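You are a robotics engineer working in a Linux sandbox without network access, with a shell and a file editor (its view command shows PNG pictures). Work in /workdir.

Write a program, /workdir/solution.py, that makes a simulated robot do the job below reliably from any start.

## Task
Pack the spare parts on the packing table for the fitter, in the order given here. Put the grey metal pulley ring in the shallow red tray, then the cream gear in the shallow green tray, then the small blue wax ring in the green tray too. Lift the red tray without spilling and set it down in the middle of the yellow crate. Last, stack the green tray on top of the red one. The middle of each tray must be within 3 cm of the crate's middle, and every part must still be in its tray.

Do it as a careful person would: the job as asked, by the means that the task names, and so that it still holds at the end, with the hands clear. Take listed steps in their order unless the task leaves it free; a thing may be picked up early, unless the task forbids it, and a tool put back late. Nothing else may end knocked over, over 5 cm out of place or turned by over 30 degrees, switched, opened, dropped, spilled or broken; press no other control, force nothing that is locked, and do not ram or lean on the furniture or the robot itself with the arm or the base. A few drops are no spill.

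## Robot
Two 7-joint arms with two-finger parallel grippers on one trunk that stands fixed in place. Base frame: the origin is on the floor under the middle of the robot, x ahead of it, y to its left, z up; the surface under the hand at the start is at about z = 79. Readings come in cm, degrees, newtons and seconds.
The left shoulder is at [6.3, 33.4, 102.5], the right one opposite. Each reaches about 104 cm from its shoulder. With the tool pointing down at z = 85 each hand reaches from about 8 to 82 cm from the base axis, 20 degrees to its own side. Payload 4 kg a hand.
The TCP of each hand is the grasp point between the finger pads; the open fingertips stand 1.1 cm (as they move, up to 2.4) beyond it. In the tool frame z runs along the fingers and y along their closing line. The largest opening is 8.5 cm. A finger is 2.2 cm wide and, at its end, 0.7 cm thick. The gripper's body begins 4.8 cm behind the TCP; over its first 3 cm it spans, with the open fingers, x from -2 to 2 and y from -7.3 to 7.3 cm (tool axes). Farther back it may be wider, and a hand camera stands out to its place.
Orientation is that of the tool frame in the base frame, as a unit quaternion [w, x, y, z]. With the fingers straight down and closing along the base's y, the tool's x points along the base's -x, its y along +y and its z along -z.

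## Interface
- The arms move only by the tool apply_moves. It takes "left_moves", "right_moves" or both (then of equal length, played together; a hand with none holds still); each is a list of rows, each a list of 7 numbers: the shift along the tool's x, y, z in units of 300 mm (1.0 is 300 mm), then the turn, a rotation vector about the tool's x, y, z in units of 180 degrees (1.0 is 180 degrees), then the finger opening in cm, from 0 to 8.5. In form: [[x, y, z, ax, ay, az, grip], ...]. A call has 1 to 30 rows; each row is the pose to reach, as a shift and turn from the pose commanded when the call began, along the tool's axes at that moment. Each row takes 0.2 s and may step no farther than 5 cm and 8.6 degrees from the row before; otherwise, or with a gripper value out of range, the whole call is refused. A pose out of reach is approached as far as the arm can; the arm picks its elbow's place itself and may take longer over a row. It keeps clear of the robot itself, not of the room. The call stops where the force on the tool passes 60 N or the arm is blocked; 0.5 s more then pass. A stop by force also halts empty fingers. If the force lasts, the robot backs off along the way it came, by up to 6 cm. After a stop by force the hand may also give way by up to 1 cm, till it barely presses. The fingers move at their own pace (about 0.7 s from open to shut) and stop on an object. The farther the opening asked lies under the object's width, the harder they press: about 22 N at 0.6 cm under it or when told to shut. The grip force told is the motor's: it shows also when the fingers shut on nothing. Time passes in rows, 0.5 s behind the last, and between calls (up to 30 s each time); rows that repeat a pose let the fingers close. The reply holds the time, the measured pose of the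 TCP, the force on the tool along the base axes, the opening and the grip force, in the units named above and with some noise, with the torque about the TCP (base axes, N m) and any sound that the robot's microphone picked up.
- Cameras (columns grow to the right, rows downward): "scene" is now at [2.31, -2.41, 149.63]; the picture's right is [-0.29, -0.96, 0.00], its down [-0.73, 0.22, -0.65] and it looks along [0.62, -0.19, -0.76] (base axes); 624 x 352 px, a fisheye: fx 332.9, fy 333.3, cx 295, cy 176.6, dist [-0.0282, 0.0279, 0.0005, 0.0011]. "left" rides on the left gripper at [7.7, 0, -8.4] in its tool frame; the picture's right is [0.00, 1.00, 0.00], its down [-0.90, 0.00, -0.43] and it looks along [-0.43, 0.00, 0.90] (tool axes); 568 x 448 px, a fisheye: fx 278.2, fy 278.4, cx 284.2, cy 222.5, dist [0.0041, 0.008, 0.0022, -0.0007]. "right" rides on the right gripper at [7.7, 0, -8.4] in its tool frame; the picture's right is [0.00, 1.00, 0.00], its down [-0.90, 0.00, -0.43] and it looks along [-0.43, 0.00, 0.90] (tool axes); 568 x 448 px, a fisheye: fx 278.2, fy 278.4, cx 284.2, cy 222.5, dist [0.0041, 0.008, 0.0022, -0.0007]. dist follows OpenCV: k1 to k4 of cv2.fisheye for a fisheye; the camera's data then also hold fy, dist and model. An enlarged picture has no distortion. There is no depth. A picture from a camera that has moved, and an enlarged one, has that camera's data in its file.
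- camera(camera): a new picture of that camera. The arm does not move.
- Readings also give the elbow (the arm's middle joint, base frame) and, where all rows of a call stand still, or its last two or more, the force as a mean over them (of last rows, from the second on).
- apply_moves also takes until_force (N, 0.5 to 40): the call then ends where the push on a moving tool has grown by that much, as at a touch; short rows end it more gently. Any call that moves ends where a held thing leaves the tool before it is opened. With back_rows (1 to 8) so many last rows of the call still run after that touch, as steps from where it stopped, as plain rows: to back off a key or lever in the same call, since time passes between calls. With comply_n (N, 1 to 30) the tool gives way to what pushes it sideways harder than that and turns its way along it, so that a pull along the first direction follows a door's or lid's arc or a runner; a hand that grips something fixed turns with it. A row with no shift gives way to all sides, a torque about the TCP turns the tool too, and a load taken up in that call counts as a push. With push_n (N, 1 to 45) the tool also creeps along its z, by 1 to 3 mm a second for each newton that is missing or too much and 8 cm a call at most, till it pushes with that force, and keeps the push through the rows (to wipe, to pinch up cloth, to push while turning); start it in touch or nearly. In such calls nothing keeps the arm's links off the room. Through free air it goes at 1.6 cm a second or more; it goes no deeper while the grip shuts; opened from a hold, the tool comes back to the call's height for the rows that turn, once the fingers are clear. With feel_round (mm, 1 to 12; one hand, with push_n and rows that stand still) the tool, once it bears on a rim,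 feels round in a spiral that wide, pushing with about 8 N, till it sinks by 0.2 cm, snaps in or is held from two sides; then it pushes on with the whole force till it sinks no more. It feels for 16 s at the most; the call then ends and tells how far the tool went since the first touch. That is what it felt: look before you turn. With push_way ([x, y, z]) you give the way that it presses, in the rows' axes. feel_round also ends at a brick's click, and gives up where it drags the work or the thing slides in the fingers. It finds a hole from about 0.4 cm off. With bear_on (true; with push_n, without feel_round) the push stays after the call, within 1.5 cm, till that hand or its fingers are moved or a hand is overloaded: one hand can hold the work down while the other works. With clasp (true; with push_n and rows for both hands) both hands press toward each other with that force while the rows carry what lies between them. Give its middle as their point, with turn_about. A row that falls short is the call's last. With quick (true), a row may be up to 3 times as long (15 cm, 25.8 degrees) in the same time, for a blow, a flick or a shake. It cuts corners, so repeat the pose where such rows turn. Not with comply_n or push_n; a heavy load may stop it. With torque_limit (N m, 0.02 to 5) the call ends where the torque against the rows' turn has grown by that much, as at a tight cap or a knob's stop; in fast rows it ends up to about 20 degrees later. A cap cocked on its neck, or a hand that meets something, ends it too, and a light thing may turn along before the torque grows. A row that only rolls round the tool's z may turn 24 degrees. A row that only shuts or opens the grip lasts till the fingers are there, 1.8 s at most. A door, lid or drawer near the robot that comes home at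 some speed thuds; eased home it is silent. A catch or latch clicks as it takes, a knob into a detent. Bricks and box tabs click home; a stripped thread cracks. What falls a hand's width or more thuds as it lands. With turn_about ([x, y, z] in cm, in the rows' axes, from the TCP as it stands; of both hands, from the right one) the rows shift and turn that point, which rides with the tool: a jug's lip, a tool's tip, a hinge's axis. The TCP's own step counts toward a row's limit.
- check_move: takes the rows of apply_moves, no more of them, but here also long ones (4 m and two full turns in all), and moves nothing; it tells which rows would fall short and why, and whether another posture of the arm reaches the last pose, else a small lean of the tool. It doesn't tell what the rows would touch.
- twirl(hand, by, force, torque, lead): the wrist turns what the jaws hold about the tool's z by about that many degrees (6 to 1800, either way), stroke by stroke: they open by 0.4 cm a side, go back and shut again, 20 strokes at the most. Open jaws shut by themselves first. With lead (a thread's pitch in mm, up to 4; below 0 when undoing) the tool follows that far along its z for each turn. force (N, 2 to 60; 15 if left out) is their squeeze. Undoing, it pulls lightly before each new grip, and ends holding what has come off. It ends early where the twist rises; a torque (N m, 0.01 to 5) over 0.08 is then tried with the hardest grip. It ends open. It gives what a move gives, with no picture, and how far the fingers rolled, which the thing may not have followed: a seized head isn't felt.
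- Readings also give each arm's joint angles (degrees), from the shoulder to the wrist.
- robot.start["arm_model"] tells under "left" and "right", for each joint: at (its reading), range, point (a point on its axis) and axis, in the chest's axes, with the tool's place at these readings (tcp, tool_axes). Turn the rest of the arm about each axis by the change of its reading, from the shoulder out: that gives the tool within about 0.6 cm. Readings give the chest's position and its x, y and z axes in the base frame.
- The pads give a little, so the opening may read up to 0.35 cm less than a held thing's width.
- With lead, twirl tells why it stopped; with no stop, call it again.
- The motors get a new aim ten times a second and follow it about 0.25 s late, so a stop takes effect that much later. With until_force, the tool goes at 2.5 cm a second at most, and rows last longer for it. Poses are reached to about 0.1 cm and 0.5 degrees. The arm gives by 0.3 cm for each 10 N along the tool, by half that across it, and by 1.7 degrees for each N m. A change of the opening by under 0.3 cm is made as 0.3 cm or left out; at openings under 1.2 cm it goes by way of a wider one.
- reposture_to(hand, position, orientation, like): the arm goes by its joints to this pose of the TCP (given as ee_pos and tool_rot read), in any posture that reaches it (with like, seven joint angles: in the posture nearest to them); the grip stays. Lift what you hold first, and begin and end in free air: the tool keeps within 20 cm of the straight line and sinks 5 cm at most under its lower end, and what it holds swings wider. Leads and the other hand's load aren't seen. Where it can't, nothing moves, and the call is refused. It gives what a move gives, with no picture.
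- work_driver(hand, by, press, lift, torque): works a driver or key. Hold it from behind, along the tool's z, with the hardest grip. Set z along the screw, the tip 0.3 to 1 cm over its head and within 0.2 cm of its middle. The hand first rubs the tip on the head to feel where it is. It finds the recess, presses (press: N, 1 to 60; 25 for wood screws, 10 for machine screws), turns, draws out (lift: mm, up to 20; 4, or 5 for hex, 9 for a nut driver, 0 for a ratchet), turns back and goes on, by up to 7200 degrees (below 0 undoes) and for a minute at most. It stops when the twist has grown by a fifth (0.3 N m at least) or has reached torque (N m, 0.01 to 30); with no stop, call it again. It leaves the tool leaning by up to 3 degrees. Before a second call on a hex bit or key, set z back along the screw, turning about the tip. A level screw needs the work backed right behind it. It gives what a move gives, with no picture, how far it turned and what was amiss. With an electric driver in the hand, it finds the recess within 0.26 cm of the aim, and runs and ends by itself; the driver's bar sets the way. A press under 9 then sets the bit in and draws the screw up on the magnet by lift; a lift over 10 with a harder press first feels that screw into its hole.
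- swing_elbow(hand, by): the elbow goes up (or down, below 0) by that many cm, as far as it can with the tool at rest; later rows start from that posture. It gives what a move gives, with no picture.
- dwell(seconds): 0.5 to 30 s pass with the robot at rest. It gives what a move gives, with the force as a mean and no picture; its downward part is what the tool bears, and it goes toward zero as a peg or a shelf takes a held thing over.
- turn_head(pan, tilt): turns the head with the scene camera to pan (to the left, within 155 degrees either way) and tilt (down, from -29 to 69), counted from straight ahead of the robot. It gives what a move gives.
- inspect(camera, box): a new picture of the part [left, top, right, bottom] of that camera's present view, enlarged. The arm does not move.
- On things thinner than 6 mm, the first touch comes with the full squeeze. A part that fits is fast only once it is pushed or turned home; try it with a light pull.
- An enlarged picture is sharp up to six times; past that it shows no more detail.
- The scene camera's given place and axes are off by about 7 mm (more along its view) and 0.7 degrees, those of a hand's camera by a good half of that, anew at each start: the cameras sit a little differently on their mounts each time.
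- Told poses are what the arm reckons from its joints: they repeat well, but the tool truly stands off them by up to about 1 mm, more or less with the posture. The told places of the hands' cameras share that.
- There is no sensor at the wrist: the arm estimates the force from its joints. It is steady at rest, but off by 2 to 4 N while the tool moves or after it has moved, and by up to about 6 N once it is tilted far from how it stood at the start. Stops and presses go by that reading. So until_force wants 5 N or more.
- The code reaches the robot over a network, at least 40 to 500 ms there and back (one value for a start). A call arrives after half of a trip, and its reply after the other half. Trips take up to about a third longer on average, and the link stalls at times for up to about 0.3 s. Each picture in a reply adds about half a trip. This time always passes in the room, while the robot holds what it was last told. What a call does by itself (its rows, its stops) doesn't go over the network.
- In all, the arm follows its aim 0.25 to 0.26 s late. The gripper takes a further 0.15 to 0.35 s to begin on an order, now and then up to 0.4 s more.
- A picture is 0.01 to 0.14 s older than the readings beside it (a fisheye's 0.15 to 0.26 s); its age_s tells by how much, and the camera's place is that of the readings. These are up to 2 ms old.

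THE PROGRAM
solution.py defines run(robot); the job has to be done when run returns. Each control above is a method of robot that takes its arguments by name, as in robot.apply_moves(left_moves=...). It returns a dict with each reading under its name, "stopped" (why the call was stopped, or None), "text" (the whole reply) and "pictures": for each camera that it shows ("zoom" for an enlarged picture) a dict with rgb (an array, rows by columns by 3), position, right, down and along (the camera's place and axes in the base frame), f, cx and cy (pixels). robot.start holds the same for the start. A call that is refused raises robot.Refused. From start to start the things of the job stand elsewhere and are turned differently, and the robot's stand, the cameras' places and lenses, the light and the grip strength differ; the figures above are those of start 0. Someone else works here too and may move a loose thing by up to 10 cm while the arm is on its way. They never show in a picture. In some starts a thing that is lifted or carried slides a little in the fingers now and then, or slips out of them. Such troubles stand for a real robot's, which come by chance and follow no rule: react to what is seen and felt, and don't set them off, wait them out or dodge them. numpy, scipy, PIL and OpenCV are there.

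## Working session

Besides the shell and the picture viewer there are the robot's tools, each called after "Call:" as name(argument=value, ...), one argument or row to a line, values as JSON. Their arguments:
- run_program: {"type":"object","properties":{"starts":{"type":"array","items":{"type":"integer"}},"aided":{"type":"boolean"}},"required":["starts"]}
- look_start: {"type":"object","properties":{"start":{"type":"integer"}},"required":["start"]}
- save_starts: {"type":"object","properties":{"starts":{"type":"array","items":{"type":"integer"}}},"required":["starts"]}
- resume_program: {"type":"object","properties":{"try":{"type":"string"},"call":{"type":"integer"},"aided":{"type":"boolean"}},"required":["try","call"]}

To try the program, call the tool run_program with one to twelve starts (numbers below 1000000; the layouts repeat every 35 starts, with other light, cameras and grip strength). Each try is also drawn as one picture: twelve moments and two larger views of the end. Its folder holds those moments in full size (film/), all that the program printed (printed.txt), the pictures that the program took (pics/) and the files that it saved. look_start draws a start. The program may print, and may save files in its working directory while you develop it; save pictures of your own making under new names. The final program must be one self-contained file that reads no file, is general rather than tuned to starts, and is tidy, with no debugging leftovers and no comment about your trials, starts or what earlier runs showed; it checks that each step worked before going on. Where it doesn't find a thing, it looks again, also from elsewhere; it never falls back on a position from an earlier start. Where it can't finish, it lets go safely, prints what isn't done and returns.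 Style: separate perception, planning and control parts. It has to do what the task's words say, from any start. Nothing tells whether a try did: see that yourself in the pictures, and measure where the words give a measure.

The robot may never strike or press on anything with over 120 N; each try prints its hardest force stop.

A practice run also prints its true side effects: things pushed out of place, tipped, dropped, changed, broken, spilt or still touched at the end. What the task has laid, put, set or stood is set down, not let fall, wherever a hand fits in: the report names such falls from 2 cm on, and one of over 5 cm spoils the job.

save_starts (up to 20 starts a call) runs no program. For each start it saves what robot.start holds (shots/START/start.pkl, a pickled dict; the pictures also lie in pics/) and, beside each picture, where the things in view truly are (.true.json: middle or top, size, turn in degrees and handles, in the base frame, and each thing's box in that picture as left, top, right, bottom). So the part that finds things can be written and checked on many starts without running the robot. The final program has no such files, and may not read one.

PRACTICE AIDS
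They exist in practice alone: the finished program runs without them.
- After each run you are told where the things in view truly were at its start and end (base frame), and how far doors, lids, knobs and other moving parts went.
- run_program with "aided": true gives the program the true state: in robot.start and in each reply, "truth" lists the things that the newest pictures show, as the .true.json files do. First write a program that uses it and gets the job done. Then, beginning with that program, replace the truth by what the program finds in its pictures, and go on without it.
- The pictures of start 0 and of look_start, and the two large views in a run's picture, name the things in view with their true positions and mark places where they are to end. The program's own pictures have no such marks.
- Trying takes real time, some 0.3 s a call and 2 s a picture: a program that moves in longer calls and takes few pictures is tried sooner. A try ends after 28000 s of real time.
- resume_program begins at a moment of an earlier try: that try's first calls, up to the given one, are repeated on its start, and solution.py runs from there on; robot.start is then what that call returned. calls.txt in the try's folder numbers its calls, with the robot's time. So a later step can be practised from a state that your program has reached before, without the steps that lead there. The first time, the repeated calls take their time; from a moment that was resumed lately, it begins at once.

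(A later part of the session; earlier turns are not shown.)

Call:
run_program(
  starts=[34,19,33,18,110,26],
  aided=true,
)

```text
start 34: the program ran to its end; ended at 387 s after 193 calls; force stops 0; side effects: none; picture: runs/027_start34/film.png
truly, at the start (base frame, cm): bare pulley middle [75.5, 29.7, 80.0], turned 90.0 degrees; failed sample tray top [36.7, 47.5, 79.4], turned -90.0 degrees; nylon change gear middle [75.9, -39.3, 80.1], turned 166.0 degrees; passed sample tray top [37.2, -43.4, 79.4], turned -90.0 degrees; wax ring middle [30.8, -18.1, 79.8], turned 167.0 degrees; failed sample tray middle [36.7, 47.5, 80.7], turned -90.0 degrees; steamed yarn crate top [53.8, 2.9, 79.4], turned 94.0 degrees; passed sample tray middle [37.2, -43.4, 80.7], turned -90.0 degrees; steamed yarn crate middle [53.8, 2.9, 84.0], turned 94.0 degrees
truly, at the end (base frame, cm): bare pulley middle [55.9, -3.0, 80.8], turned -69.0 degrees; failed sample tray top [55.5, 2.8, 79.8], turned 94.0 degrees; nylon change gear middle [55.6, 0.3, 84.4], turned -27.0 degrees; passed sample tray top [55.6, 2.7, 83.3], turned 93.0 degrees; wax ring middle [55.8, -4.8, 84.1], turned -34.0 degrees; failed sample tray middle [55.5, 2.8, 81.1], turned 94.0 degrees; steamed yarn crate top [53.8, 2.9, 79.4], turned 94.0 degrees; passed sample tray middle [55.6, 2.7, 84.6], turned 93.0 degrees
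FAULT [('tip', 'red', (11, 0, 38, 0.8)), ('tip', 'green', (11, 0, 38, 0.8))]
The gear: it does not show from close by.
INJECTED tip
The red tray: it tipped as it was lifted.
INJECTED tip
The green tray: it tipped as it was lifted.

start 19: the program ran to its end; ended at 290 s after 166 calls; force stops 0; side effects: none; picture: runs/027_start19/film.png
truly, at the start (base frame, cm): bare pulley middle [82.7, 39.0, 80.0], turned -180.0 degrees; failed sample tray top [49.1, 49.6, 79.4], turned -90.0 degrees; nylon change gear middle [67.0, -33.2, 80.1], turned 149.0 degrees; passed sample tray top [43.8, -40.7, 79.4], turned -90.0 degrees; wax ring middle [30.1, -25.6, 79.8], turned 134.0 degrees; failed sample tray middle [49.1, 49.6, 80.7], turned -90.0 degrees; steamed yarn crate top [50.3, 3.0, 79.4], turned 148.0 degrees; passed sample tray middle [43.8, -40.7, 80.7], turned -90.0 degrees; steamed yarn crate middle [50.3, 3.0, 84.0], turned 148.0 degrees
truly, at the end (base frame, cm): bare pulley middle [44.7, 4.9, 80.8], turned 59.0 degrees; failed sample tray top [49.7, 1.9, 79.8], turned 149.0 degrees; nylon change gear middle [52.3, 0.5, 84.4], turned -167.0 degrees; passed sample tray top [49.6, 1.9, 83.3], turned -31.0 degrees; wax ring middle [46.4, 4.0, 84.1], turned 148.0 degrees; failed sample tray middle [49.7, 1.9, 81.1], turned 149.0 degrees; steamed yarn crate top [50.3, 3.0, 79.4], turned 148.0 degrees; passed sample tray middle [49.6, 1.9, 84.6], turned -31.0 degrees
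FAULT [('tip', 'red', (11, 0, 38, 0.8))]
INJECTED tip
The red tray: it tipped as it was lifted.

start 33: the program ran to its end; ended at 305 s after 174 calls; force stops 0; side effects: none; picture: runs/027_start33/film.png
truly, at the start (base frame, cm): bare pulley middle [66.6, 44.3, 80.0], turned 131.0 degrees; failed sample tray top [47.9, 69.0, 79.4], turned -90.0 degrees; nylon change gear middle [42.5, -11.0, 80.1], turned -4.0 degrees; passed sample tray top [40.3, -31.1, 79.4], turned -90.0 degrees; wax ring middle [25.3, -21.5, 79.8], turned 79.0 degrees; failed sample tray middle [47.9, 69.0, 80.7], turned -90.0 degrees; steamed yarn crate top [46.3, 16.4, 79.4], turned 23.0 degrees; passed sample tray middle [40.3, -31.1, 80.7], turned -90.0 degrees; steamed yarn crate middle [46.3, 16.4, 84.0], turned 23.0 degrees; cartridge fuse middle [63.0, 54.9, 79.5], turned -90.0 degrees
truly, at the end (base frame, cm): bare pulley middle [52.2, 17.1, 80.8], turned 110.0 degrees; failed sample tray top [46.9, 15.1, 79.8], turned -156.0 degrees; nylon change gear middle [44.0, 14.3, 84.4], turned -115.0 degrees; passed sample tray top [46.9, 15.3, 83.3], turned -157.0 degrees; wax ring middle [50.5, 17.1, 84.1], turned 59.0 degrees; failed sample tray middle [46.9, 15.1, 81.1], turned -156.0 degrees; steamed yarn crate top [46.3, 16.4, 79.4], turned 23.0 degrees; passed sample tray middle [46.9, 15.3, 84.6], turned -157.0 degrees; cartridge fuse middle [63.0, 54.9, 79.5], turned -90.0 degrees
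FAULT [('tip', 'red', (11, 0, 40, 0.9))]
INJECTED tip
The red tray: it tipped as it was lifted.

start 18: the program ran to its end; ended at 430 s after 216 calls; force stops 0; side effects: none; picture: runs/027_start18/film.png
truly, at the start (base frame, cm): bare pulley middle [85.3, 48.5, 80.0], turned 168.0 degrees; failed sample tray top [47.4, 41.9, 79.4], turned -90.0 degrees; nylon change gear middle [80.8, -18.1, 80.1], turned -35.0 degrees; passed sample tray top [69.8, -45.5, 79.4], turned -90.0 degrees; wax ring middle [37.4, -12.2, 79.8], turned 10.0 degrees; failed sample tray middle [47.4, 41.9, 80.7], turned -90.0 degrees; steamed yarn crate top [58.6, 8.6, 79.4], turned -91.0 degrees; passed sample tray middle [69.8, -45.5, 80.7], turned -90.0 degrees
truly, at the end (base frame, cm): bare pulley middle [60.0, 2.8, 80.8], turned 108.0 degrees; failed sample tray top [60.1, 8.6, 79.8], turned -91.0 degrees; nylon change gear middle [59.9, 11.2, 84.4], turned -81.0 degrees; passed sample tray top [60.0, 8.7, 83.3], turned -91.0 degrees; wax ring middle [60.0, 16.3, 84.1], turned -56.0 degrees; failed sample tray middle [60.1, 8.6, 81.1], turned -91.0 degrees; steamed yarn crate top [58.6, 8.6, 79.4], turned -91.0 degrees; passed sample tray middle [60.0, 8.7, 84.6], turned -91.0 degrees
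FAULT [('tip', 'red', (11, 0, 38, 0.8)), ('tip', 'green', (11, 0, 38, 0.8))]
INJECTED tip
The red tray: it tipped as it was lifted.
INJECTED tip
The green tray: a move was refused: row 1 steps farther than a row can; nothing moved.
The green tray: it has tipped in the fingers.

start 110: the program ran to its end; ended at 301 s after 164 calls; force stops 0; side effects: none; picture: runs/027_start110/film.png
truly, at the start (base frame, cm): bare pulley middle [85.6, 28.8, 80.0], turned 35.0 degrees; failed sample tray top [47.1, 43.7, 79.4], turned -90.0 degrees; nylon change gear middle [87.0, -40.3, 80.1], turned -66.0 degrees; passed sample tray top [55.9, -64.0, 79.4], turned -90.0 degrees; wax ring middle [59.3, -45.9, 79.8], turned -180.0 degrees; failed sample tray middle [47.1, 43.7, 80.7], turned -90.0 degrees; steamed yarn crate top [48.1, -12.7, 79.4], turned 10.0 degrees; passed sample tray middle [55.9, -64.0, 80.7], turned -90.0 degrees; steamed yarn crate middle [48.1, -12.7, 84.0], turned 10.0 degrees
truly, at the end (base frame, cm): bare pulley middle [53.9, -13.7, 80.8], turned -29.0 degrees; failed sample tray top [48.3, -14.5, 79.8], turned -170.0 degrees; nylon change gear middle [51.4, -14.2, 84.4], turned 3.0 degrees; passed sample tray top [48.4, -14.6, 83.3], turned 10.0 degrees; wax ring middle [44.5, -15.3, 84.1], turned -110.0 degrees; failed sample tray middle [48.3, -14.5, 81.1], turned -170.0 degrees; steamed yarn crate top [48.1, -12.7, 79.4], turned 10.0 degrees; passed sample tray middle [48.4, -14.6, 84.6], turned 10.0 degrees
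FAULT [('tip', 'red', (11, 0, 38, 0.8))]
INJECTED tip
The red tray: it tipped as it was lifted.

start 26: the program ran to its end; ended at 337 s after 208 calls; force stops 0; side effects: spare gear tipped; picture: runs/027_start26/film.png
truly, at the start (base frame, cm): bare pulley middle [65.1, 31.7, 80.0], turned 91.0 degrees; failed sample tray top [50.0, 41.2, 79.4], turned -90.0 degrees; nylon change gear middle [68.6, -43.1, 80.1], turned 145.0 degrees; passed sample tray top [55.1, -61.2, 79.4], turned -90.0 degrees; wax ring middle [35.7, -53.1, 79.8], turned -142.0 degrees; failed sample tray middle [50.0, 41.2, 80.7], turned -90.0 degrees; steamed yarn crate top [39.3, -19.2, 79.4], turned -99.0 degrees; passed sample tray middle [55.1, -61.2, 80.7], turned -90.0 degrees; steamed yarn crate middle [39.3, -19.2, 84.0], turned -99.0 degrees; cartridge fuse middle [68.0, 23.7, 79.5], turned -90.0 degrees; rust yarn ball middle [87.9, 8.5, 83.9]; rust yarn ball middle [90.5, -10.1, 83.9]
truly, at the end (base frame, cm): bare pulley middle [38.8, -13.3, 80.8], turned -81.0 degrees; failed sample tray top [37.8, -19.0, 79.8], turned 81.0 degrees; nylon change gear middle [38.4, -16.3, 84.4], turned -50.0 degrees; passed sample tray top [37.8, -19.0, 83.3], turned -99.0 degrees; wax ring middle [37.2, -23.0, 84.1], turned -150.0 degrees; failed sample tray middle [37.8, -19.0, 81.1], turned 81.0 degrees; steamed yarn crate top [39.3, -19.2, 79.4], turned -99.0 degrees; passed sample tray middle [37.8, -19.0, 84.6], turned -99.0 degrees; steamed yarn crate middle [39.3, -19.2, 84.0], turned -99.0 degrees
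FAULT [('tip', 'red', (11, 0, 38, 0.8))]
The gear: something has been moved.
The gear: it slipped out of the fingers.
The gear: it slipped out of the fingers.
The gear: it slipped out of the fingers.
INJECTED tip
The red tray: it tipped as it was lifted.
```

```bash
cd /workdir && ls && cat dev/build.sh && ls runs | tail -20 && cat runs/027_start26/dev.txt | head -120
```

```text
dev
pics
runs
shots
solution.py
src
start0
#!/bin/bash
cd /workdir
cat src/*.py > dev/clean.py
if [ "$1" = clean ]; then cp dev/clean.py solution.py; else cat dev/clean.py dev/log.py > solution.py; fi
python3 -c "import ast;ast.parse(open('solution.py').read())" && wc -l solution.py
023_start19
023_start202
023_start30
023_start33
023_start34
024_start19
024_start202
024_start33
024_start34
025_start202
026_start19
026_start30
026_start33
026_start34
027_start110
027_start18
027_start19
027_start26
027_start33
027_start34
#1 turn_head {'pan': 0.0, 'tilt': 54.0}
!! FAULT [('tip', 'red', (11, 0, 38, 0.8))]
#2 t6.3 L rows 22 -> [ 40.22  46.32 107.29] h167 tilt0 roll -37 (model -34) w 8.53 gf 0 F [-1.0, -1.1, 0.3]   q [-7  8 17 94 -2 79 37] 
#3 t9.2 L rows 12 -> [ 27.91  52.04 105.99] h-135 tilt0 roll 5 (model 4) w 8.53 gf 0 F [-2.0, -1.5, 1.0]   q [-15  -3  25 107   1  76  -5] 
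#4 t11.3 L rows 0 -> [ 27.92  52.03 106.  ] h-135 tilt0 roll 4 (model 4) w 8.53 gf 0 F [-1.9, -1.7, 1.0]   q [-28  -2  12 106   0  76  -4] 
#5 t16.2 R rows 22 -> [ 27.94 -51.97 106.  ] h135 tilt0 roll -9 (model -4) w 8.53 gf 0 F [-0.9, -0.2, 2.4]   q [ 13  -5  50 107   4  76  -9] 
#6 t19.5 R rows 0 -> [ 27.97 -51.95 106.03] h135 tilt0 roll -4 (model -4) w 8.53 gf 0 F [-1.1, -0.4, 2.0]   q [-36  -2   5 106   0  76  -4] 
#7 camera {'camera': 'scene'}
       sight yellow crate by scene score 0.88 seen [28 28 29 41] range 82 ERR [ 0.39  1.   -0.09] yaw -0.0 truetilt 0
     spot yellow crate by scene: [ 39.69 -18.2   78.91] h81.0 tilt0.0 ERR [ 0.39  1.   -0.09] yaw -0.0 truetilt 0  cpu 0.1
       sight red tray by scene score 0.89 seen [16 17 16 22] range 96 ERR [ 1.15  1.68 -0.5 ] yaw -0.2 truetilt 0
     spot red tray by scene: [51.15 42.88 78.45] h89.8 tilt0.0 ERR [ 1.15  1.68 -0.5 ] yaw -0.2 truetilt 0  cpu 0.1
       sight green tray by scene score 0.96 seen [15 16 23 22] range 108 ERR [ 1.18  0.17 -0.9 ] yaw 0.1 truetilt 0
     spot green tray by scene: [ 56.28 -61.03  78.05] h90.1 tilt0.0 ERR [ 1.18  0.17 -0.9 ] yaw 0.1 truetilt 0  cpu 0.1
       sight yellow crate by scene score 0.88 seen [28 28 29 41] range 82 ERR [ 0.39  1.   -0.09] yaw -0.0 truetilt 0
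       sight red tray by scene score 0.89 seen [16 17 16 22] range 96 ERR [ 1.15  1.68 -0.5 ] yaw -0.2 truetilt 0
       sight green tray by scene score 0.96 seen [15 16 23 22] range 108 ERR [ 1.19  0.16 -0.9 ] yaw 0.1 truetilt 0
#8 t23.4 R rows 14 -> [ 56.45 -54.04  99.05] h86 tilt0 roll -70 (model -72) w 8.53 gf 0 F [-2.0, 0.8, 1.9]   q [-21  35   4  68  -2  77 -70] 
#9 camera {'camera': 'right'}
       sight yellow crate by right score 0.91 seen [ 0 12  7 19] range 53 ERR [ 0.47 -0.66  0.17] yaw -0.4 truetilt 0
       sight green tray by right score 1.00 seen [15  0 21 21] range 28 ERR [ 0.01 -0.81  0.2 ] yaw -0.6 truetilt 0
#10 t27.3 R rows 15 -> [ 57.24 -61.43 105.85] h151 tilt3 roll -3 (model 0) w 8.53 gf 0 F [-1.6, 0.4, 1.0]   q [-33  38 -10  51   6  89  -3] 
#11 camera {'camera': 'right'}
       sight green tray by right score 1.00 seen [16 17 23 22] range 37 ERR [ 0.93 -0.26  0.04] yaw -0.8 truetilt 0
#12 t31.1 R rows 15 -> [ 51.67 -66.19  99.05] h-144 tilt0 roll 62 (model 72) w 8.53 gf 0 F [-2.3, 0.5, 1.9]   q [-47  40 -23  63  15  80  62] 
#13 camera {'camera': 'right'}
       sight green tray by right score 1.00 seen [15 16 21 18] range 28 ERR [0.68 0.55 0.18] yaw -0.5 truetilt 0
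#14 t35.4 R rows 17 -> [ 28.   -52.03 106.02] h135 tilt0 roll -4 (model -4) w 8.53 gf 0 F [-0.8, 0.8, 0.1]   q [-51  -2 -10 106   0  76  -4] 
#15 t38.7 L rows 14 -> [50.61 35.89 99.42] h-104 tilt0 roll 71 (model 72) w 8.53 gf 0 F [-0.3, -1.6, 1.4]   q [ -2  21   3  90  -1  69 -71] 
#16 camera {'camera': 'left'}
       sight red tray by left score 1.00 seen [15 15 22 22] range 29 ERR [ 0.6  -0.15  0.08] yaw 0.2 truetilt 0
#17 t42.4 L rows 14 -> [ 53.23  44.47 106.47] h-166 tilt0 roll 2 (model 0) w 8.53 gf 0 F [-1.0, -0.4, -1.0]   q [-18  25  -6  71   3  84  -2] 
#18 camera {'camera': 'left'}
       sight red tray by left score 1.00 seen [15 17 22 22] range 38 ERR [ 0.23 -0.54  0.04] yaw 0.2 truetilt 0
#19 t46.3 L rows 15 -> [46.91 48.42 99.4 ] h128 tilt0 roll -66 (model -73) w 8.53 gf 0 F [0.1, -0.6, 0.7]   q [-35  21 -20  91   8  68  66] 
#20 camera {'camera': 'left'}
       sight red tray by left score 0.99 seen [17 11 23 18] range 29 ERR [-0.4  -0.3   0.15] yaw 0.2 truetilt 0
     calibrate OK cpu 0.5
       mount left [-0.46 -0.22 -0.02 -0.34 -0.21 -0.02]
       mount scene [ 0.32  0.21 -0.03 -0.13  0.37 -0.14]
       mount right [-0.    0.4   0.32 -0.67  0.35 -0.49]
        yellow crate [ 39.24 -18.97  79.  ] ERR [-0.06  0.23  0.  ] yaw 0.2 truetilt 0
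        green tray [ 55.15 -61.18  79.  ] ERR [0.05 0.02 0.05] yaw -0.0 truetilt 0
        red tray [50.07 41.23 79.  ] ERR [0.07 0.03 0.05] yaw 0.1 truetilt 0
       medians [('s', 'y', 0.2), ('s', 'r', 0.47), ('s', 'g', 0.24), ('r', 'y', 0.37), ('r', 'g', 0.21), ('r', 'g', 0.25), ('r', 'g', 0.25), ('l', 'r', 0.13), ('l', 'r', 0.14), ('l', 'r', 0.08)]
     spot pulley ring by scene: [65.2 31.9 79. ] h-0.0 tilt0.0 ERR [0.1 0.2 0. ] truetilt 0 [0.73] cpu 0.2
     spot gear by scene: [ 68.75 -43.15  79.  ] h-0.0 tilt0.0 ERR [ 0.15 -0.05  0.  ] truetilt 0 [0.75] cpu 0.1
     spot wax ring by scene: [ 35.7 -53.1  79. ] h-0.0 tilt0.0 ERR [ 0. -0.  0.] truetilt 0 [0.72] cpu 0.1
#21 t50.3 L rows 12 -> [63.21 31.99 98.  ] h179 tilt0 roll 3 (model -0) w 8.53 gf 0 F [-1.6, -0.7, 0.8]   q [-3 39 -8 62  5 79 -3] 
#22 camera {'camera': 'left'}
       sight red tray by left score 0.94 seen [13 16 15 19] range 36 ERR [-0.02 -0.02  0.05] yaw 0.2 truetilt 0
     spot pulley ring by left: [65.08 31.73 79.  ] h-0.0 tilt0.0 ERR [-0.02  0.03  0.  ] truetilt 0 [0.58, 0.58, 0.5] cpu 0.1
     plan pulley ring: left at [65.08 31.73 80.56] h180 tilt0 open 8.5 room 6.0 clutter 7238 cpu 0.0
#23 t52.8 L rows 8 -> [65.15 31.75 85.61] h180 tilt0 roll 4 (model 1) w 8.53 gf 0 F [-0.8, -1.5, -0.3]   q [-2 48 -6 69  5 63 -4] 
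#24 camera {'camera': 'left'}
       sight red tray by left score 0.81 seen [ 4 10  0 14] range 29 ERR [-0.09 -0.08  0.05] yaw 0.2 truetilt 0
     spot pulley ring by left: [65.11 31.65 79.  ] h-0.0 tilt0.0 ERR [ 0.01 -0.05  0.  ] truetilt 0 [0.64, 0.64, 0.59] cpu 0.1
#25 t56.1 L rows 12 G -> [65.11 31.61 80.52] h-180 tilt0 roll 5 (model 2) w 8.53 gf 0 F [-0.5, -1.4, 0.6]   q [-2 52 -6 72  6 57 -5] 
#26 t57.8 L rows 1 -> [65.09 31.62 80.53] h-180 tilt0 roll 5 (model 2) w 7.99 gf 40 F [-1.0, -1.4, 0.6]   q [-2 52 -6 72  6 57 -5] 
#27 t61.0 L rows 13 -> [50.05 41.27 87.56] h-165 tilt1 roll 6 (model 4) w 7.99 gf 40 F [-0.3, -0.4, 0.2]   q [-13  30  -3 101   2  49  -6] HELD [-0.04 -0.04  0.56] tilt 1
#28 camera {'camera': 'left'}
       sight red tray by left score 0.95 seen [16 10  3 21] range 19 ERR [ 0.14 -0.01  0.05] yaw 0.1 truetilt 0
#29 camera {'camera': 'scene'}
       sight yellow crate by scene score 0.87 seen [28 28 29 41] range 81 ERR [-0.05  0.21  0.  ] yaw 0.0 truetilt 0
       sight red tray by scene score 0.77 seen [ 9 15 13  9] range 95 ERR [0.26 0.26 0.05] yaw -0.4 truetilt 0
       sight green tray by scene score 0.84 seen [14 16 14 22] range 107 ERR [ 0.14 -0.07  0.05] yaw 0.1 truetilt 0
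       sight red tray by left score 0.95 seen [16 10  3 21] range 19 ERR [ 0.14 -0.01  0.05] yaw 0.1 truetilt 0
     spot red tray by left: [50.14 41.19 79.  ] h90.1 tilt0.0 ERR [ 0.14 -0.01  0.05] yaw 0.1 truetilt 0  cpu 0.0
#30 t62.9 L rows 4 -> [50.16 41.22 83.89] h-165 tilt0 roll 8 (model 5) w 7.99 gf 40 F [-0.2, 0.5, -0.9]   q [-13  34  -4 102   4  44  -8] HELD [-0.06  0.01  0.59] tilt 0
#31 t65.3 L rows 9 G -> [50.13 41.18 80.95] h-165 tilt0 roll 8 (model 4) w 7.99 gf 40 F [-0.1, -0.5, 1.3] STOP  q [-14  37  -4 104   4  39  -8] HELD [-0.03 -0.03  0.55] tilt 0
#32 t66.4 L rows 1 -> [50.13 41.17 80.95] h-165 tilt0 roll 8 (model 4) w 8.53 gf 0 F [0.1, -0.7, 1.3]   q [-14  37  -4 104   4  39  -8] 
#33 t69.0 L rows 10 -> [48.23 40.82 98.44] h-169 tilt0 roll 2 (model -0) w 8.53 gf 0 F [0.0, -1.7, 0.6]   q [-15  20  -6  94   2  66  -2] 
#34 camera {'camera': 'left'}
       sight red tray by left score 0.99 seen [16 16 22 22] range 28 ERR [0.1  0.02 0.05] yaw 0.1 truetilt 0
     spot pulley ring by left: [50.13 41.18 79.4 ] h-0.0 tilt0.0 ERR [ 0.03 -0.02  0.  ] truetilt 0 [0.84, 0.84, 0.84, 0.79] cpu 0.2
#35 t72.6 L rows 13 -> [ 27.98  52.03 106.06] h-135 tilt0 roll 5 (model 4) w 8.53 gf 0 F [-1.4, -0.7, 0.7]   q [-32  -2   9 106   1  76  -5] 
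#36 t76.5 R rows 17 -> [ 65.26 -42.57  98.04] h171 tilt5 roll -8 (model -0) w 8.53 gf 0 F [-0.3, -0.2, 1.3]   q [-19  41 -20  62  13  74  -8] 
#37 camera {'camera': 'right'}
       sight green tray by right score 0.98 seen [16 17 16 22] range 37 ERR [-0.06  0.11  0.05] yaw -0.1 truetilt 0
     spot gear by right: [ 68.59 -43.05  79.  ] h-0.0 tilt0.0 ERR [-0.01  0.05  0.  ] truetilt 0 [0.9, 0.9, 0.9] cpu 0.1
     plan gear: right at [ 68.59 -43.05  81.1 ] h165 tilt0 open 8.5 room 4.1 clutter 7265 cpu 0.1
#38 t79.1 R rows 8 -> [ 68.61 -43.08  86.04] h165 tilt0 roll -14 (model -6) w 8.53 gf 0 F [-1.2, -0.8, 1.6]   q [-16  55 -18  56  15  71 -14] 
#39 camera {'camera': 'right'}
     spot gear by right: [ 68.01 -37.95  79.  ] h-0.0 tilt0.0 ERR [ 0.51 -3.15  0.  ] truetilt 0 [0.76, 0.75, 0.78] cpu 0.1
!! The gear: something has been moved.
#40 t81.9 R rows 9 -> [ 65.12 -37.74  98.11] h176 tilt3 roll -8 (model 0) w 8.53 gf 0 F [-0.8, 0.0, 1.1]   q [-14  41 -20  61  14  77  -8] 
#41 camera {'camera': 'right'}
       sight green tray by right score 0.87 seen [ 7 17 15 23] range 40 ERR [-0.08  0.06  0.05] yaw -0.1 truetilt 0
     spot gear by right: [ 67.55 -34.7   79.  ] h-0.0 tilt0.0 ERR [0.05 0.1  0.  ] truetilt 0 [0.89, 0.9, 0.9] cpu 0.1
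     plan gear: right at [ 67.55 -34.7   81.1 ] h165 tilt0 open 8.5 room 9.7 clutter 7268 cpu 0.1
#42 t84.8 R rows 9 -> [ 67.55 -34.71  86.08] h165 tilt0 roll -22 (model -14) w 8.53 gf 0 F [-1.5, 0.0, 1.4]   q [ -9  52 -17  61  15  68 -22] 
#43 camera {'camera': 'right'}
       sight green tray by right score 0.98 seen [10  0  9  8] range 35 ERR [-0.11 -0.02  0.05] yaw -0.1 truetilt 0
     spot gear by right: [ 67.58 -34.66  79.  ] h-0.0 tilt0.0 ERR [0.08 0.14 0.  ] truetilt 0 [0.9, 0.93, 0.92] cpu 0.1
#44 t87.8 R rows 11 G -> [ 67.54 -34.65  81.03] h165 tilt0 roll -22 (model -13) w 8.53 gf 0 F [-1.9, 0.4, 2.9]   q [ -9  56 -16  64  15  62 -22] 
#45 t89.9 R rows 1 -> [ 67.56 -34.66  81.08] h165 tilt0 roll -22 (model -13) w 6.29 gf 39 F [-1.9, 0.5, 2.5]   q [ -9  55 -16  64  15  62 -22] 
#46 t91.6 R rows 16 -> [ 67.53 -34.59  88.06] h165 tilt0 roll -21 (model -13) w 1.16 gf 1 F [-1.6, 0.1, 1.4] STOP ['stopped in row 5 (right hand): the held thing left the tool; the commanded pose is now the measured one'] q [ -9  51 -17  60  14  71 -21] HELD [0.01 0.04 7.96] tilt 0
!! The gear: it slipped out of the fingers.
#47 t92.4 R rows 1 -> [ 67.54 -34.6   88.05] h165 tilt0 roll -21 (model -13) w 0.00 gf 32 F [-1.4, 0.0, 1.3]   q [ -9  51 -17  60  14  71 -21] HELD [-0.    0.04  7.95] tilt 0
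#48 t93.9 R rows 1 -> [ 67.54 -34.6   88.04] h165 tilt0 roll -21 (model -13) w 8.53 gf 0 F [-1.3, 0.0, 1.4]   q [ -9  51 -17  60  14  71 -21] 
#49 t96.5 R rows 9 -> [ 64.79 -34.59  98.18] h179 tilt2 roll -8 (model 0) w 8.53 gf 0 F [-0.7, 0.3, 1.1]   q [-11  41 -20  61  14  78  -8] 
#50 camera {'camera': 'right'}
       sight yellow crate by right score 0.74 seen [11  8  0 23] range 45 ERR [-0.05  0.1   0.  ] yaw 0.1 truetilt 0
       sight green tray by right score 0.92 seen [ 9 17 16 23] range 42 ERR [-0.09 -0.05  0.05] yaw -0.1 truetilt 0
     spot gear by right: [ 67.52 -34.47  79.  ] h-0.0 tilt0.0 ERR [0.02 0.13 0.  ] truetilt 0 [0.9, 0.9, 0.92] cpu 0.1
     plan gear: right at [ 67.52 -34.47  81.1 ] h165 tilt0 open 8.5 room 9.9 clutter 7274 cpu 0.1
#51 t99.3 R rows 9 -> [ 67.61 -34.35  86.  ] h165 tilt0 roll -22 (model -14) w 8.53 gf 0 F [-1.3, -0.1, 0.7]   q [ -9  52 -16  61  14  68 -22] 
#52 camera {'camera': 'right'}
       sight green tray by right score 0.98 seen [9 0 8 7] range 35 ERR [-0.12 -0.03  0.05] yaw -0.2 truetilt 0
     spot gear by right: [ 67.57 -34.44  79.  ] h-0.0 tilt0.0 ERR [0.07 0.16 0.  ] truetilt 0 [0.91, 0.92, 0.93] cpu 0.1
#53 t102.4 R rows 11 G -> [ 67.5  -34.48  81.06] h165 tilt0 roll -22 (model -13) w 8.53 gf 0 F [-2.5, 0.0, 2.3]   q [ -8  55 -15  64  14  62 -22] 
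#54 t104.2 R rows 1 -> [ 67.6  -34.48  81.14] h165 tilt0 roll -22 (model -13) w 6.29 gf 40 F [-1.6, 0.5, 1.3]   q [ -8  55 -15  64  14  62 -22] 
#55 t106.9 R rows 16 -> [ 63.47 -45.46  88.15] h152 tilt0 roll -23 (model -16) w 2.04 gf 2 F [1.0, 1.5, 0.6] STOP ['stopped in row 10 (right hand): the held thing left the tool; the commanded pose is now the measured one'] q [-19  46 -14  68  12  66 -23] HELD [-0.64 -5.76  8.03] tilt 0
!! The gear: it slipped out of the fingers.
#56 t107.7 R rows 1 -> [ 63.48 -45.45  88.15] h152 tilt0 roll -23 (model -16) w 0.00 gf 32 F [0.4, 1.6, 1.0]   q [-19  47 -14  68  12  66 -23] HELD [-0.64 -5.75  8.03] tilt 0
#57 t109.4 R rows 1 -> [ 63.48 -45.45  88.14] h152 tilt0 roll -23 (model -16) w 8.53 gf 0 F [0.4, 1.6, 0.9]   q [-19  47 -14  68  12  66 -23] 
#58 t111.8 R rows 9 -> [ 61.49 -45.05  98.23] h168 tilt0 roll -7 (model 0) w 8.53 gf 0 F [-1.3, 0.4, 2.4]   q [-21  40 -18  63  11  79  -7] 
#59 camera {'camera': 'right'}
       sight yellow crate by right score 0.74 seen [ 4 13  0 23] range 49 ERR [0.03 0.22 0.  ] yaw 0.1 truetilt 0
       sight green tray by right score 0.99 seen [16 17 19 22] range 34 ERR [0.04 0.14 0.05] yaw -0.1 truetilt 0
```

```bash
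cd /workdir && cat src/a_head.py src/d_plan.py
```

```text
"""Packs three spare parts into two trays and stacks the trays in the crate.

Lengths are in cm and angles in degrees, in the robot's base frame. The file has five parts:
the things of the job, perception, planning, control, and the job that ties them together.
"""
import contextlib
import itertools
from collections import Counter
from dataclasses import dataclass

import cv2
import numpy as np
from scipy.optimize import least_squares
from scipy.spatial import cKDTree
from scipy.spatial.transform import Rotation

# ======================================================================================
# Geometry and the things of the job
# ======================================================================================

TABLE_Z = 79.0
TABLE_FRONT, ROBOT_FRONT = 28.0, 14.0          # the table surely begins by this x; the robot ends at that one
WORK_AREA = ((14.0, 122.0), (-100.0, 100.0))   # the x and y ranges in which things are sought
UP = np.array([0.0, 0.0, 1.0])
HANDS = ("left", "right")


def turn(vector):
    """The rotation matrix of a rotation vector."""
    return cv2.Rodrigues(np.radians(np.asarray(vector, float)))[0]


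def turn_vector(matrix):
    return Rotation.from_matrix(matrix).as_rotvec(degrees=True)


def wrap(angle, period=360.0):
    return (angle + period / 2) % period - period / 2


def length(vectors):
    return np.linalg.norm(vectors, axis=-1)


def balls(points, radius):
    """Shapes are sets of balls, one a row: x, y, z and radius."""
    return np.column_stack([points, np.full(len(points), radius)])


class Pose:
    """A rigid placement: a position p and a rotation matrix R."""

    def __init__(self, p=(0, 0, 0), R=np.eye(3)):
        self.p = np.asarray(p, float)
        self.R = np.asarray(R, float)

    @classmethod
    def level(cls, x, y, z, heading):
        return cls((x, y, z), turn((0, 0, heading)))

    def __matmul__(self, other):
        return Pose(self.place(other.p), self.R @ other.R)

    def inverse(self):
        return Pose(-self.p @ self.R, self.R.T)

    def place(self, points):
        return np.asarray(points) @ self.R.T + self.p

    def local(self, points):
        return (np.asarray(points) - self.p) @ self.R

    def nudged(self, change):
        """This pose after a shift and a turn (six numbers) along its own axes."""
        return self @ Pose(change[:3], turn(change[3:]))

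    def raised(self, by):
        return Pose(self.p + by * UP, self.R)

    @property
    def heading(self):
        """The turn about the vertical, told by the pose's y axis."""
        return np.degrees(np.arctan2(-self.R[0, 1], self.R[1, 1]))

    @property
    def tilt(self):
        return np.degrees(np.arccos(min(1.0, abs(self.R[2, 2]))))


WALL, LIP, LIP_DEPTH = 0.4, 0.8, 0.8   # of trays and crate; the floor is as thick as the wall


@dataclass(frozen=True, eq=False)
class Box:
    """An open box with a lip round its top. Its pose is the middle of its underside, x along it."""
    name: str
    half: tuple       # half the length and the width over the walls
    height: float
    colour: object    # tells its pixels from their red, green and blue, with the table as white

    @property
    def profile(self):
        """The corners of a wall's cross-section that can form the outline: (outward, up)."""
        return np.array([(LIP - 0.06, self.height - 0.06), (LIP - 0.06, self.height - LIP_DEPTH), (0, 0.05)])


@dataclass(frozen=True, eq=False)
class Part:
    """A round part that lies flat. Its place is the middle of its underside."""
    name: str
    radius: float
    height: float
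    weight: float     # in newtons, roughly
    circles: tuple    # radii of the edges on its top
    face: tuple       # the radii between which its colour shows
    hole: float       # radius of its middle, which looks darker
    colour: tuple     # brightness, warmth and tint of the face, with the table as white
    sheen: float      # how much the warmth varies with what is mirrored in the face
    least: float      # the score that a match needs from close by
    spot: float       # how far from the middle of its tray it is laid


RED = Box("red tray", (10.0, 7.0), 3.5, lambda r, g, b: (r > 0.2) & (np.maximum(g, b) < 0.29 * r))
GREEN = Box("green tray", (10.0, 7.0), 3.5, lambda r, g, b: (g > 0.15) & (r < 0.45 * g) & (b < 0.7 * g))
CRATE = Box("yellow crate", (20.0, 13.0), 10.0,
            lambda r, g, b: (r > 0.3) & (g > 0.55 * r) & (g < r) & (b < 0.35 * g))
BOXES = (CRATE, RED, GREEN)

PULLEY = Part("pulley ring", radius=4.0, height=2.0, weight=1.3, circles=(4.0, 2.27), face=(2.6, 3.5), hole=2.0,
              colour=(0.70, -0.07, -0.01), sheen=0.12, least=0.44, spot=0.0)
GEAR = Part("gear", radius=3.15, height=2.2, weight=0.5, circles=(0.8,), face=(1.1, 2.4), hole=0.6,
            colour=(0.82, 0.125, 0.035), sheen=0.08, least=0.56, spot=3.0)
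WAX = Part("wax ring", radius=2.0, height=1.6, weight=0.2, circles=(2.0, 0.6), face=(0.9, 1.6), hole=0.45,
           colour=(0.90, -0.37, 0.02), sheen=0.15, least=0.48, spot=3.9)
PARTS = (PULLEY, GEAR, WAX)

GOALS = {PULLEY: RED, GEAR: GREEN, WAX: GREEN, RED: CRATE, GREEN: RED}   # in the order of the job
CENTRE_TOLERANCE = 2.4   # for a tray's middle in the crate, less than allowed by what a camera may err


def seat(thing, box):
    """How high above a box's underside a thing rests: on its floor or, if too large, on its rim."""
    return box.height if thing in BOXES and thing.half >= box.half else WALL


def has_moved(old, new):
    return length(new.p - old.p) > 1.5 or length(turn_vector(old.R.T @ new.R)) > 6


# ======================================================================================
# Planning
# ======================================================================================

SIDE = {"left": 1, "right": -1}
WRIST_TO_TCP = 30.95
REACH = (25.0, 72.0)   # the wrist's least and greatest distance from the shoulder
ROLL_LIMIT, LEAN_LIMIT = 145.0, 45.0
WIDE_OPEN = 8.5
HOVER = 5.0            # the last look before a grasp is taken this far above it
MARGIN = 2.5           # kept from all obstacles on the way
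FINGER_ROOM = 2.4      # what a finger needs inside a tray's wall
SAG = 4.0              # a held tray that hangs by up to this angle is levelled by leaning the hand
TRAY_LIFT = CRATE.height + MARGIN
DROOP = 14.0           # how far the free end of a tray may sink if it tips in the fingers


@dataclass(frozen=True)
class Pace:
    """The longest shift and turn of one row, and the rows taken to get up to them."""
    shift: float
    turn: float
    ramp: int


BRISK, STEADY, GENTLE = Pace(4.2, 8.0, 2), Pace(3.2, 7.0, 2), Pace(2.6, 5.5, 3)
SLOW, CREEP = Pace(1.0, 2.0, 2), Pace(0.5, 2.0, 1)


def shoulder(hand):
    return np.array([6.0, 33.0 * SIDE[hand], 102.5])


def to_wrist(hand, tool):
    """The vector from the shoulder to the wrist."""
    return tool.p - WRIST_TO_TCP * tool.R[:, 2] - shoulder(hand)


def bearing(vector):
    return np.degrees(np.arctan2(vector[1], vector[0]))


def roll(hand, tool):
    """About how far the arm's last joint stands from its middle, counted like a heading."""
    return wrap(tool.heading - bearing(to_wrist(hand, tool)) - 180)


def tool_pose(point, heading, tilt=0.0):
    """Fingers down. The camera is opposite the heading, and a tilt swings the fingers toward it."""
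    return Pose(point, turn((0, 0, heading)) @ turn((0, tilt, 0)) @ np.diag([-1.0, 1.0, -1.0]))


def within_reach(hand, tool):
    """The tool's pose, shifted toward or away from the shoulder if the arm needs that."""
    wrist = to_wrist(hand, tool)
    radius = length(wrist[:2])
    near, far = (np.sqrt(max(limit ** 2 - wrist[2] ** 2, 20.0 ** 2)) for limit in REACH)
    return Pose(tool.p + np.append(wrist[:2], 0) * (np.clip(radius, near, far) / radius - 1), tool.R)


def parking_pose(hand):
    return tool_pose((28.0, 52.0 * SIDE[hand], 106.0), 180 + 45 * SIDE[hand])


def viewpoint(hand, point, height=19.0, twist=0.0):
    """A tool pose from which the hand's camera looks down on a point."""
    out = point - shoulder(hand)
    tilt = np.clip(1.4 * (length(out[:2]) - 60), 0, 35) if twist == 0 else 0.0
    return within_reach(hand, tool_pose(point, bearing(out) + 180 + twist, tilt).nudged((-2, 0, -height, 0, 0, 0)))


def viewpoints_around(hand, point):
    """Views of one point from different heights and sides, with the wrist rolled differently."""
    stations = ((70, (0, -5, 0), 21), (0, (4, 2, 0), 28), (-70, (-3, 4, 0), 21))
    return [viewpoint(hand, point + np.multiply(shift, (1, SIDE[hand], 1)), height, twist * SIDE[hand])
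            for twist, shift, height in stations]


def lookouts(start):
    """Points that between them let the hands' cameras cover the table, the nearest first."""
    points = [np.array([x, y, TABLE_Z]) for x in (34, 58, 80) for y in (-52, -18, 18, 52)]
    return sorted(points, key=lambda point: length(point - start))


def fingertip(opening):
    """How far the fingertips stand beyond the TCP."""
    return np.interp(opening, (1.25, 4.0, 6.0, 8.5), (2.42, 2.24, 1.89, 1.10))


def hand_shape(opening):
    """Balls (x, y, z, radius) that fill the gripper and its camera, in the tool frame."""
    tip, pad = fingertip(opening), opening / 2
    finger = [(x, pad + 0.35, tip - back, 0.45) for x in (-0.7, 0.7) for back in (0.4, 1.5, 2.6)]
    finger += [(0, pad + 0.8, tip - 3.9, 1.1), (0, 2.2 + 0.8 * pad, tip - 5.8, 1.7), (0, 4.6 + 0.25 * pad, -7.5, 1.9)]
    body = [(0, 0, -6.8, 2.2), (0, 0, -11, 4.6), (0, 0, -16, 4.8), (0, 0, -22, 5.0)]
    camera = [(x, y, -9.5, 2.1) for x in (6.3, 8.7) for y in (-2.5, 0, 2.5)]
    return np.array([(x, y * side, z, r) for x, y, z, r in finger for side in (-1, 1)] + body + camera)


def load_shape(thing, hold):
    """Balls that cover the underside of a held thing, in the tool frame."""
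    half = thing.half if thing in BOXES else (thing.radius - 0.8,) * 2
    x, y = np.meshgrid(*(np.linspace(-h, h, int(h / 1.4) + 2) for h in half))
    return balls(hold.local(np.column_stack([x.ravel(), y.ravel(), np.full(x.size, 0.8)])), 0.8)


def clearances(world, tools, shape, moving=None):
    """For each tool pose: how far the shape stays from the obstacles."""
    points = np.array([tool.place(shape[:, :3]) for tool in tools])
    return (world.clearance(points, moving) - shape[:, 3]).min(axis=1)


def leg(hand, start, goal, pace, start_roll=None):
    """Poses, one a row, that swing the wrist round the shoulder. The wrist rolls the way that has room."""
    ends = [to_wrist(hand, start), to_wrist(hand, goal)]
    swing = wrap(bearing(ends[1]) - bearing(ends[0]))
    spin = wrap(goal.heading - start.heading)
    if start_roll is not None:
        spin += 360 * round((roll(hand, goal) - start_roll + swing - spin) / 360)
    leans = [turn((0, 0, -pose.heading)) @ pose.R for pose in (start, goal)]
    lean = turn_vector(leans[0].T @ leans[1])
    unswung = turn((0, 0, -swing)) @ ends[1]

    def at(share):
        R = turn((0, 0, start.heading + share * spin)) @ leans[0] @ turn(share * lean)
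        wrist = turn((0, 0, share * swing)) @ (ends[0] + share * (unswung - ends[0]))
        return Pose(shoulder(hand) + wrist + WRIST_TO_TCP * R[:, 2], R)

    speed = 10 * length(np.diff([at(share).p for share in np.linspace(0, 1, 11)], axis=0)).max()
    rows = int(max(speed / pace.shift, np.hypot(spin, length(lean)) / pace.turn)) + 1
    return [at(share) for share in np.cumsum(np.convolve(np.ones(rows), np.ones(pace.ramp))) / (rows * pace.ramp)]


def route(world, hand, start, start_roll, goal, shape, pace, moving=None):
    """Up, across and down again, no higher than the obstacles ask for."""
    for z in np.arange(max(start.p[2], goal.p[2]), max(start.p[2], goal.p[2], TABLE_Z + 32) + 0.5):
        up, over = (within_reach(hand, pose.raised(z - pose.p[2])) for pose in (start, goal))
        across = leg(hand, up, over, pace, start_roll)
        if clearances(world, [up, *across], shape, moving).min() >= MARGIN:
            break
    rise = leg(hand, start, up, pace) if length(up.p - start.p) > 0.3 else []
    descent = leg(hand, over, goal, pace) if length(goal.p - over.p) > 0.01 else []
    return rise + rise[-1:] + across + across[-1:] * bool(descent) + descent


@dataclass
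class Grasp:
    """How a hand takes and holds a thing."""
    hand: str
    thing: object
    hold: Pose       # the tool in the thing's frame
    opening: float   # before the fingers close and after they let go
    width: float     # of what is between them

    @property
    def shape(self):
        return np.concatenate([hand_shape(self.width), load_shape(self.thing, self.hold)])

    @property
    def pace(self):
        return STEADY if self.thing in PARTS else GENTLE

    @property
    def tipped(self):
        """The angle by which a tray has turned about the edge that is held."""
        return np.degrees(np.arctan(-self.hold.R[2, 1] / self.hold.R[2, 2]))

    @property
    def settled(self):
        """The hold once the thing stands. A tray that has tipped in the fingers is pushed back as it lands."""
        if self.thing in PARTS:
            return self.hold
        back = self.tipped - np.clip(self.tipped, -SAG, SAG)
        lip = Pose((0, 0, (self.thing.height - LIP_DEPTH / 2 - self.hold.p[2]) / self.hold.R[2, 2]))
        return (self.hold @ lip).nudged((0, 0, 0, back, 0, 0)) @ lip.inverse()

    def landing(self, pose):
        """The tool's pose as the far edge of the thing first touches down, on its way to stand at this pose."""
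        last = pose @ self.settled
        edge = np.append(-self.settled.p[:2], 0)
        return Pose(last.p + pose.place(edge) - last.place(self.hold.local(edge)), last.R)


def stretches(world, grasp, path):
    """Cuts a tray's path into short pieces, and into single rows where it would catch on something if it tipped."""
    drooping = load_shape(grasp.thing, grasp.hold) + (0, 0, DROOP, 0)
    piece = []
    for pose, room in zip(path, clearances(world, path, drooping, grasp.thing)):
        piece.append(pose)
        if room < MARGIN or len(piece) == 8:
            yield piece
            piece = []
    if piece:
        yield piece


def symmetries(thing):
    """Turns about the vertical that leave a thing looking the same."""
    return [Pose.level(0, 0, 0, angle) for angle in range(0, 360, 15 if thing in PARTS else 180)]


def holds(thing):
    """The ways to take a thing, but for its symmetries, as (cost, hold, opening, width)."""
    if thing in PARTS:
        width = 2 * thing.radius
        for tilt, play in itertools.product((0, 10, 20, 30, 40, -10, -20, -30), (2.2, 1.2)):
            height = 0.3 + 0.9 * np.cos(np.radians(tilt)) + 1.1 * abs(np.sin(np.radians(tilt)))
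            hold = tool_pose((0, 0, height), 0, tilt).nudged((0, 0, 0.9 - fingertip(width), 0, 0, 0))
            yield (tilt / (20 if tilt > 0 else 14)) ** 2 + 2.2 - play, hold, min(WIDE_OPEN, width + play), width
    else:
        out = (LIP - WALL) / 2
        walls = ((0, (thing.half[0] + out, 0), 90), (3, (0, thing.half[1] + out), 0))
        for (cost, place, heading), flip, tilt in itertools.product(walls, (0, 180), (0, 15, -15)):
            yield cost + abs(tilt) / 5, tool_pose((*place, thing.height - 0.2), heading + flip, tilt), 3.0, WALL + LIP


def rests(world, thing):
    """The places for a thing in its goal, but for its symmetries, as (cost, pose in the goal's frame)."""
    goal = GOALS[thing]
    z = seat(thing, goal)
    if thing in BOXES:
        aside = [(3, Pose((0, side * 1.4, z))) for side in (-1, 1) if goal is CRATE]
        return [(0, Pose((0, 0, z))), *aside]
    x, y = np.array(goal.half) - WALL - thing.radius - 1.3
    places = [(0, Pose((side * thing.spot, 0, z))) for side in (-1, 1)]
    places += [(4, Pose((*corner, z))) for corner in itertools.product((-x, x), (-y, y))]
    others = [other for other in world.contents(goal) if other in PARTS and other is not thing]

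    def is_free(rest):
        point = world.poses[goal].place(rest.p)
        return all(length(point - world.poses[other].p) > thing.radius + other.radius + 0.7 for other in others)

    return [(cost, rest) for cost, rest in places if is_free(rest)]


def headroom(world, thing, pose):
    """How far a thing must rise from this pose to be clear of the rims round it."""
    rims = [world.poses[box].p[2] + box.height for box in world.boxes_under(thing, pose.p)]
    return max([HOVER] + [rim + MARGIN + 1 - pose.p[2] for rim in rims])


def strain(hand, tool, lift):
    """How awkward a tool pose and the rise from it are for the arm; infinite if it cannot do them."""
    wrist = to_wrist(hand, tool)
    low, high, rolled = length(wrist), length(wrist + lift * UP), abs(roll(hand, tool))
    across = -SIDE[hand] * bearing(wrist)
    if low < REACH[0] or high > REACH[1] or rolled > ROLL_LIMIT or tool.tilt > LEAN_LIMIT or across > 85:
        return np.inf
    excess = np.maximum(0, [(31 - low) / 3, (high - 67) / 3, (across - 35) / 15])
    return (excess ** 2).sum() + (rolled / 110) ** 4


def pose_costs(world, hand, thing, tools, opening, lift):
    """For each tool pose: the arm's strain plus the hand's lack of room; infinite where it would touch something."""
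    costs = np.array([strain(hand, tool, lift) for tool in tools])
    usable = np.flatnonzero(np.isfinite(costs))
    if len(usable):
        room = clearances(world, [tools[i] for i in usable], hand_shape(opening), thing)
        costs[usable] += np.where(room > 0.1, 1.5 * np.maximum(0, 3 - room) ** 2, np.inf)
    return costs


def placings(world, hand, thing, hold, opening):
    """All poses for a held thing in its goal's frame, with their costs and the wrist's rolls there."""
    goal = world.poses[GOALS[thing]]
    options = [(cost, rest @ symmetry) for cost, rest in rests(world, thing) for symmetry in symmetries(thing)]
    if not options:
        return [None], np.array([np.inf]), np.zeros(1)
    extra, poses = zip(*options)
    tools = [goal @ pose @ hold for pose in poses]
    costs = pose_costs(world, hand, thing, tools, opening, headroom(world, thing, goal @ poses[0])) + extra
    return poses, costs, np.array([roll(hand, tool) for tool in tools])


def load_cost(world, thing, tool):
    """How badly what lies in a tray suits a grasp: it pulls harder from afar, and may be in a finger's way."""
    moment = 0.0   # beyond that of a load in the middle of a tray held by its end
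    for part in set(PARTS).intersection(world.contents(thing)):
        lever = length((world.poses[part].p - tool.p)[:2])
        moment += part.weight * (lever - thing.half[0]) if lever > part.radius + FINGER_ROOM else np.inf
    return 2.5 * max(moment, 0.0)


def resemblance(tool, other):
    """One for equal tool poses, fading to zero as they differ."""
    return np.exp(-(length(tool.p - other.p) / 4) ** 2 - (wrap(tool.heading - other.heading, 180) / 30) ** 2)


def plan_grasp(world, thing, failed):
    """The best grasp with which the thing can be both taken and put down, unlike those that have failed."""
    pose = world.poses[thing]
    lift = headroom(world, thing, pose) if thing in PARTS else TRAY_LIFT
    best = (np.inf, None)
    for hand, (cost, hold, opening, width) in itertools.product(HANDS, holds(thing)):
        if cost >= best[0]:
            continue
        options = [symmetry @ hold for symmetry in symmetries(thing)]
        tools = [pose @ option for option in options]
        costs = cost + pose_costs(world, hand, thing, tools, opening, lift)
        costs += [load_cost(world, thing, tool) + 6 * sum(resemblance(tool, other) for other in failed)
                  for tool in tools]
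        if costs.min() >= best[0]:
            continue
        _, place_costs, place_rolls = placings(world, hand, thing, hold, opening)
        rolls = np.array([roll(hand, tool) for tool in tools])
        costs += (place_costs + np.abs(place_rolls - rolls[:, None]) / 150).min(axis=1) + np.abs(rolls) / 200
        if costs.min() < best[0]:
            best = costs.min(), Grasp(hand, thing, options[costs.argmin()], opening, width)
    return best[1]


def plan_rest(world, grasp, present_roll):
    """The best pose for the held thing in its goal's frame."""
    poses, costs, rolls = placings(world, grasp.hand, grasp.thing, grasp.settled, grasp.opening)
    costs = costs + np.abs(rolls - present_roll) / 150
    return poses[costs.argmin()] if np.isfinite(costs.min()) else None
```

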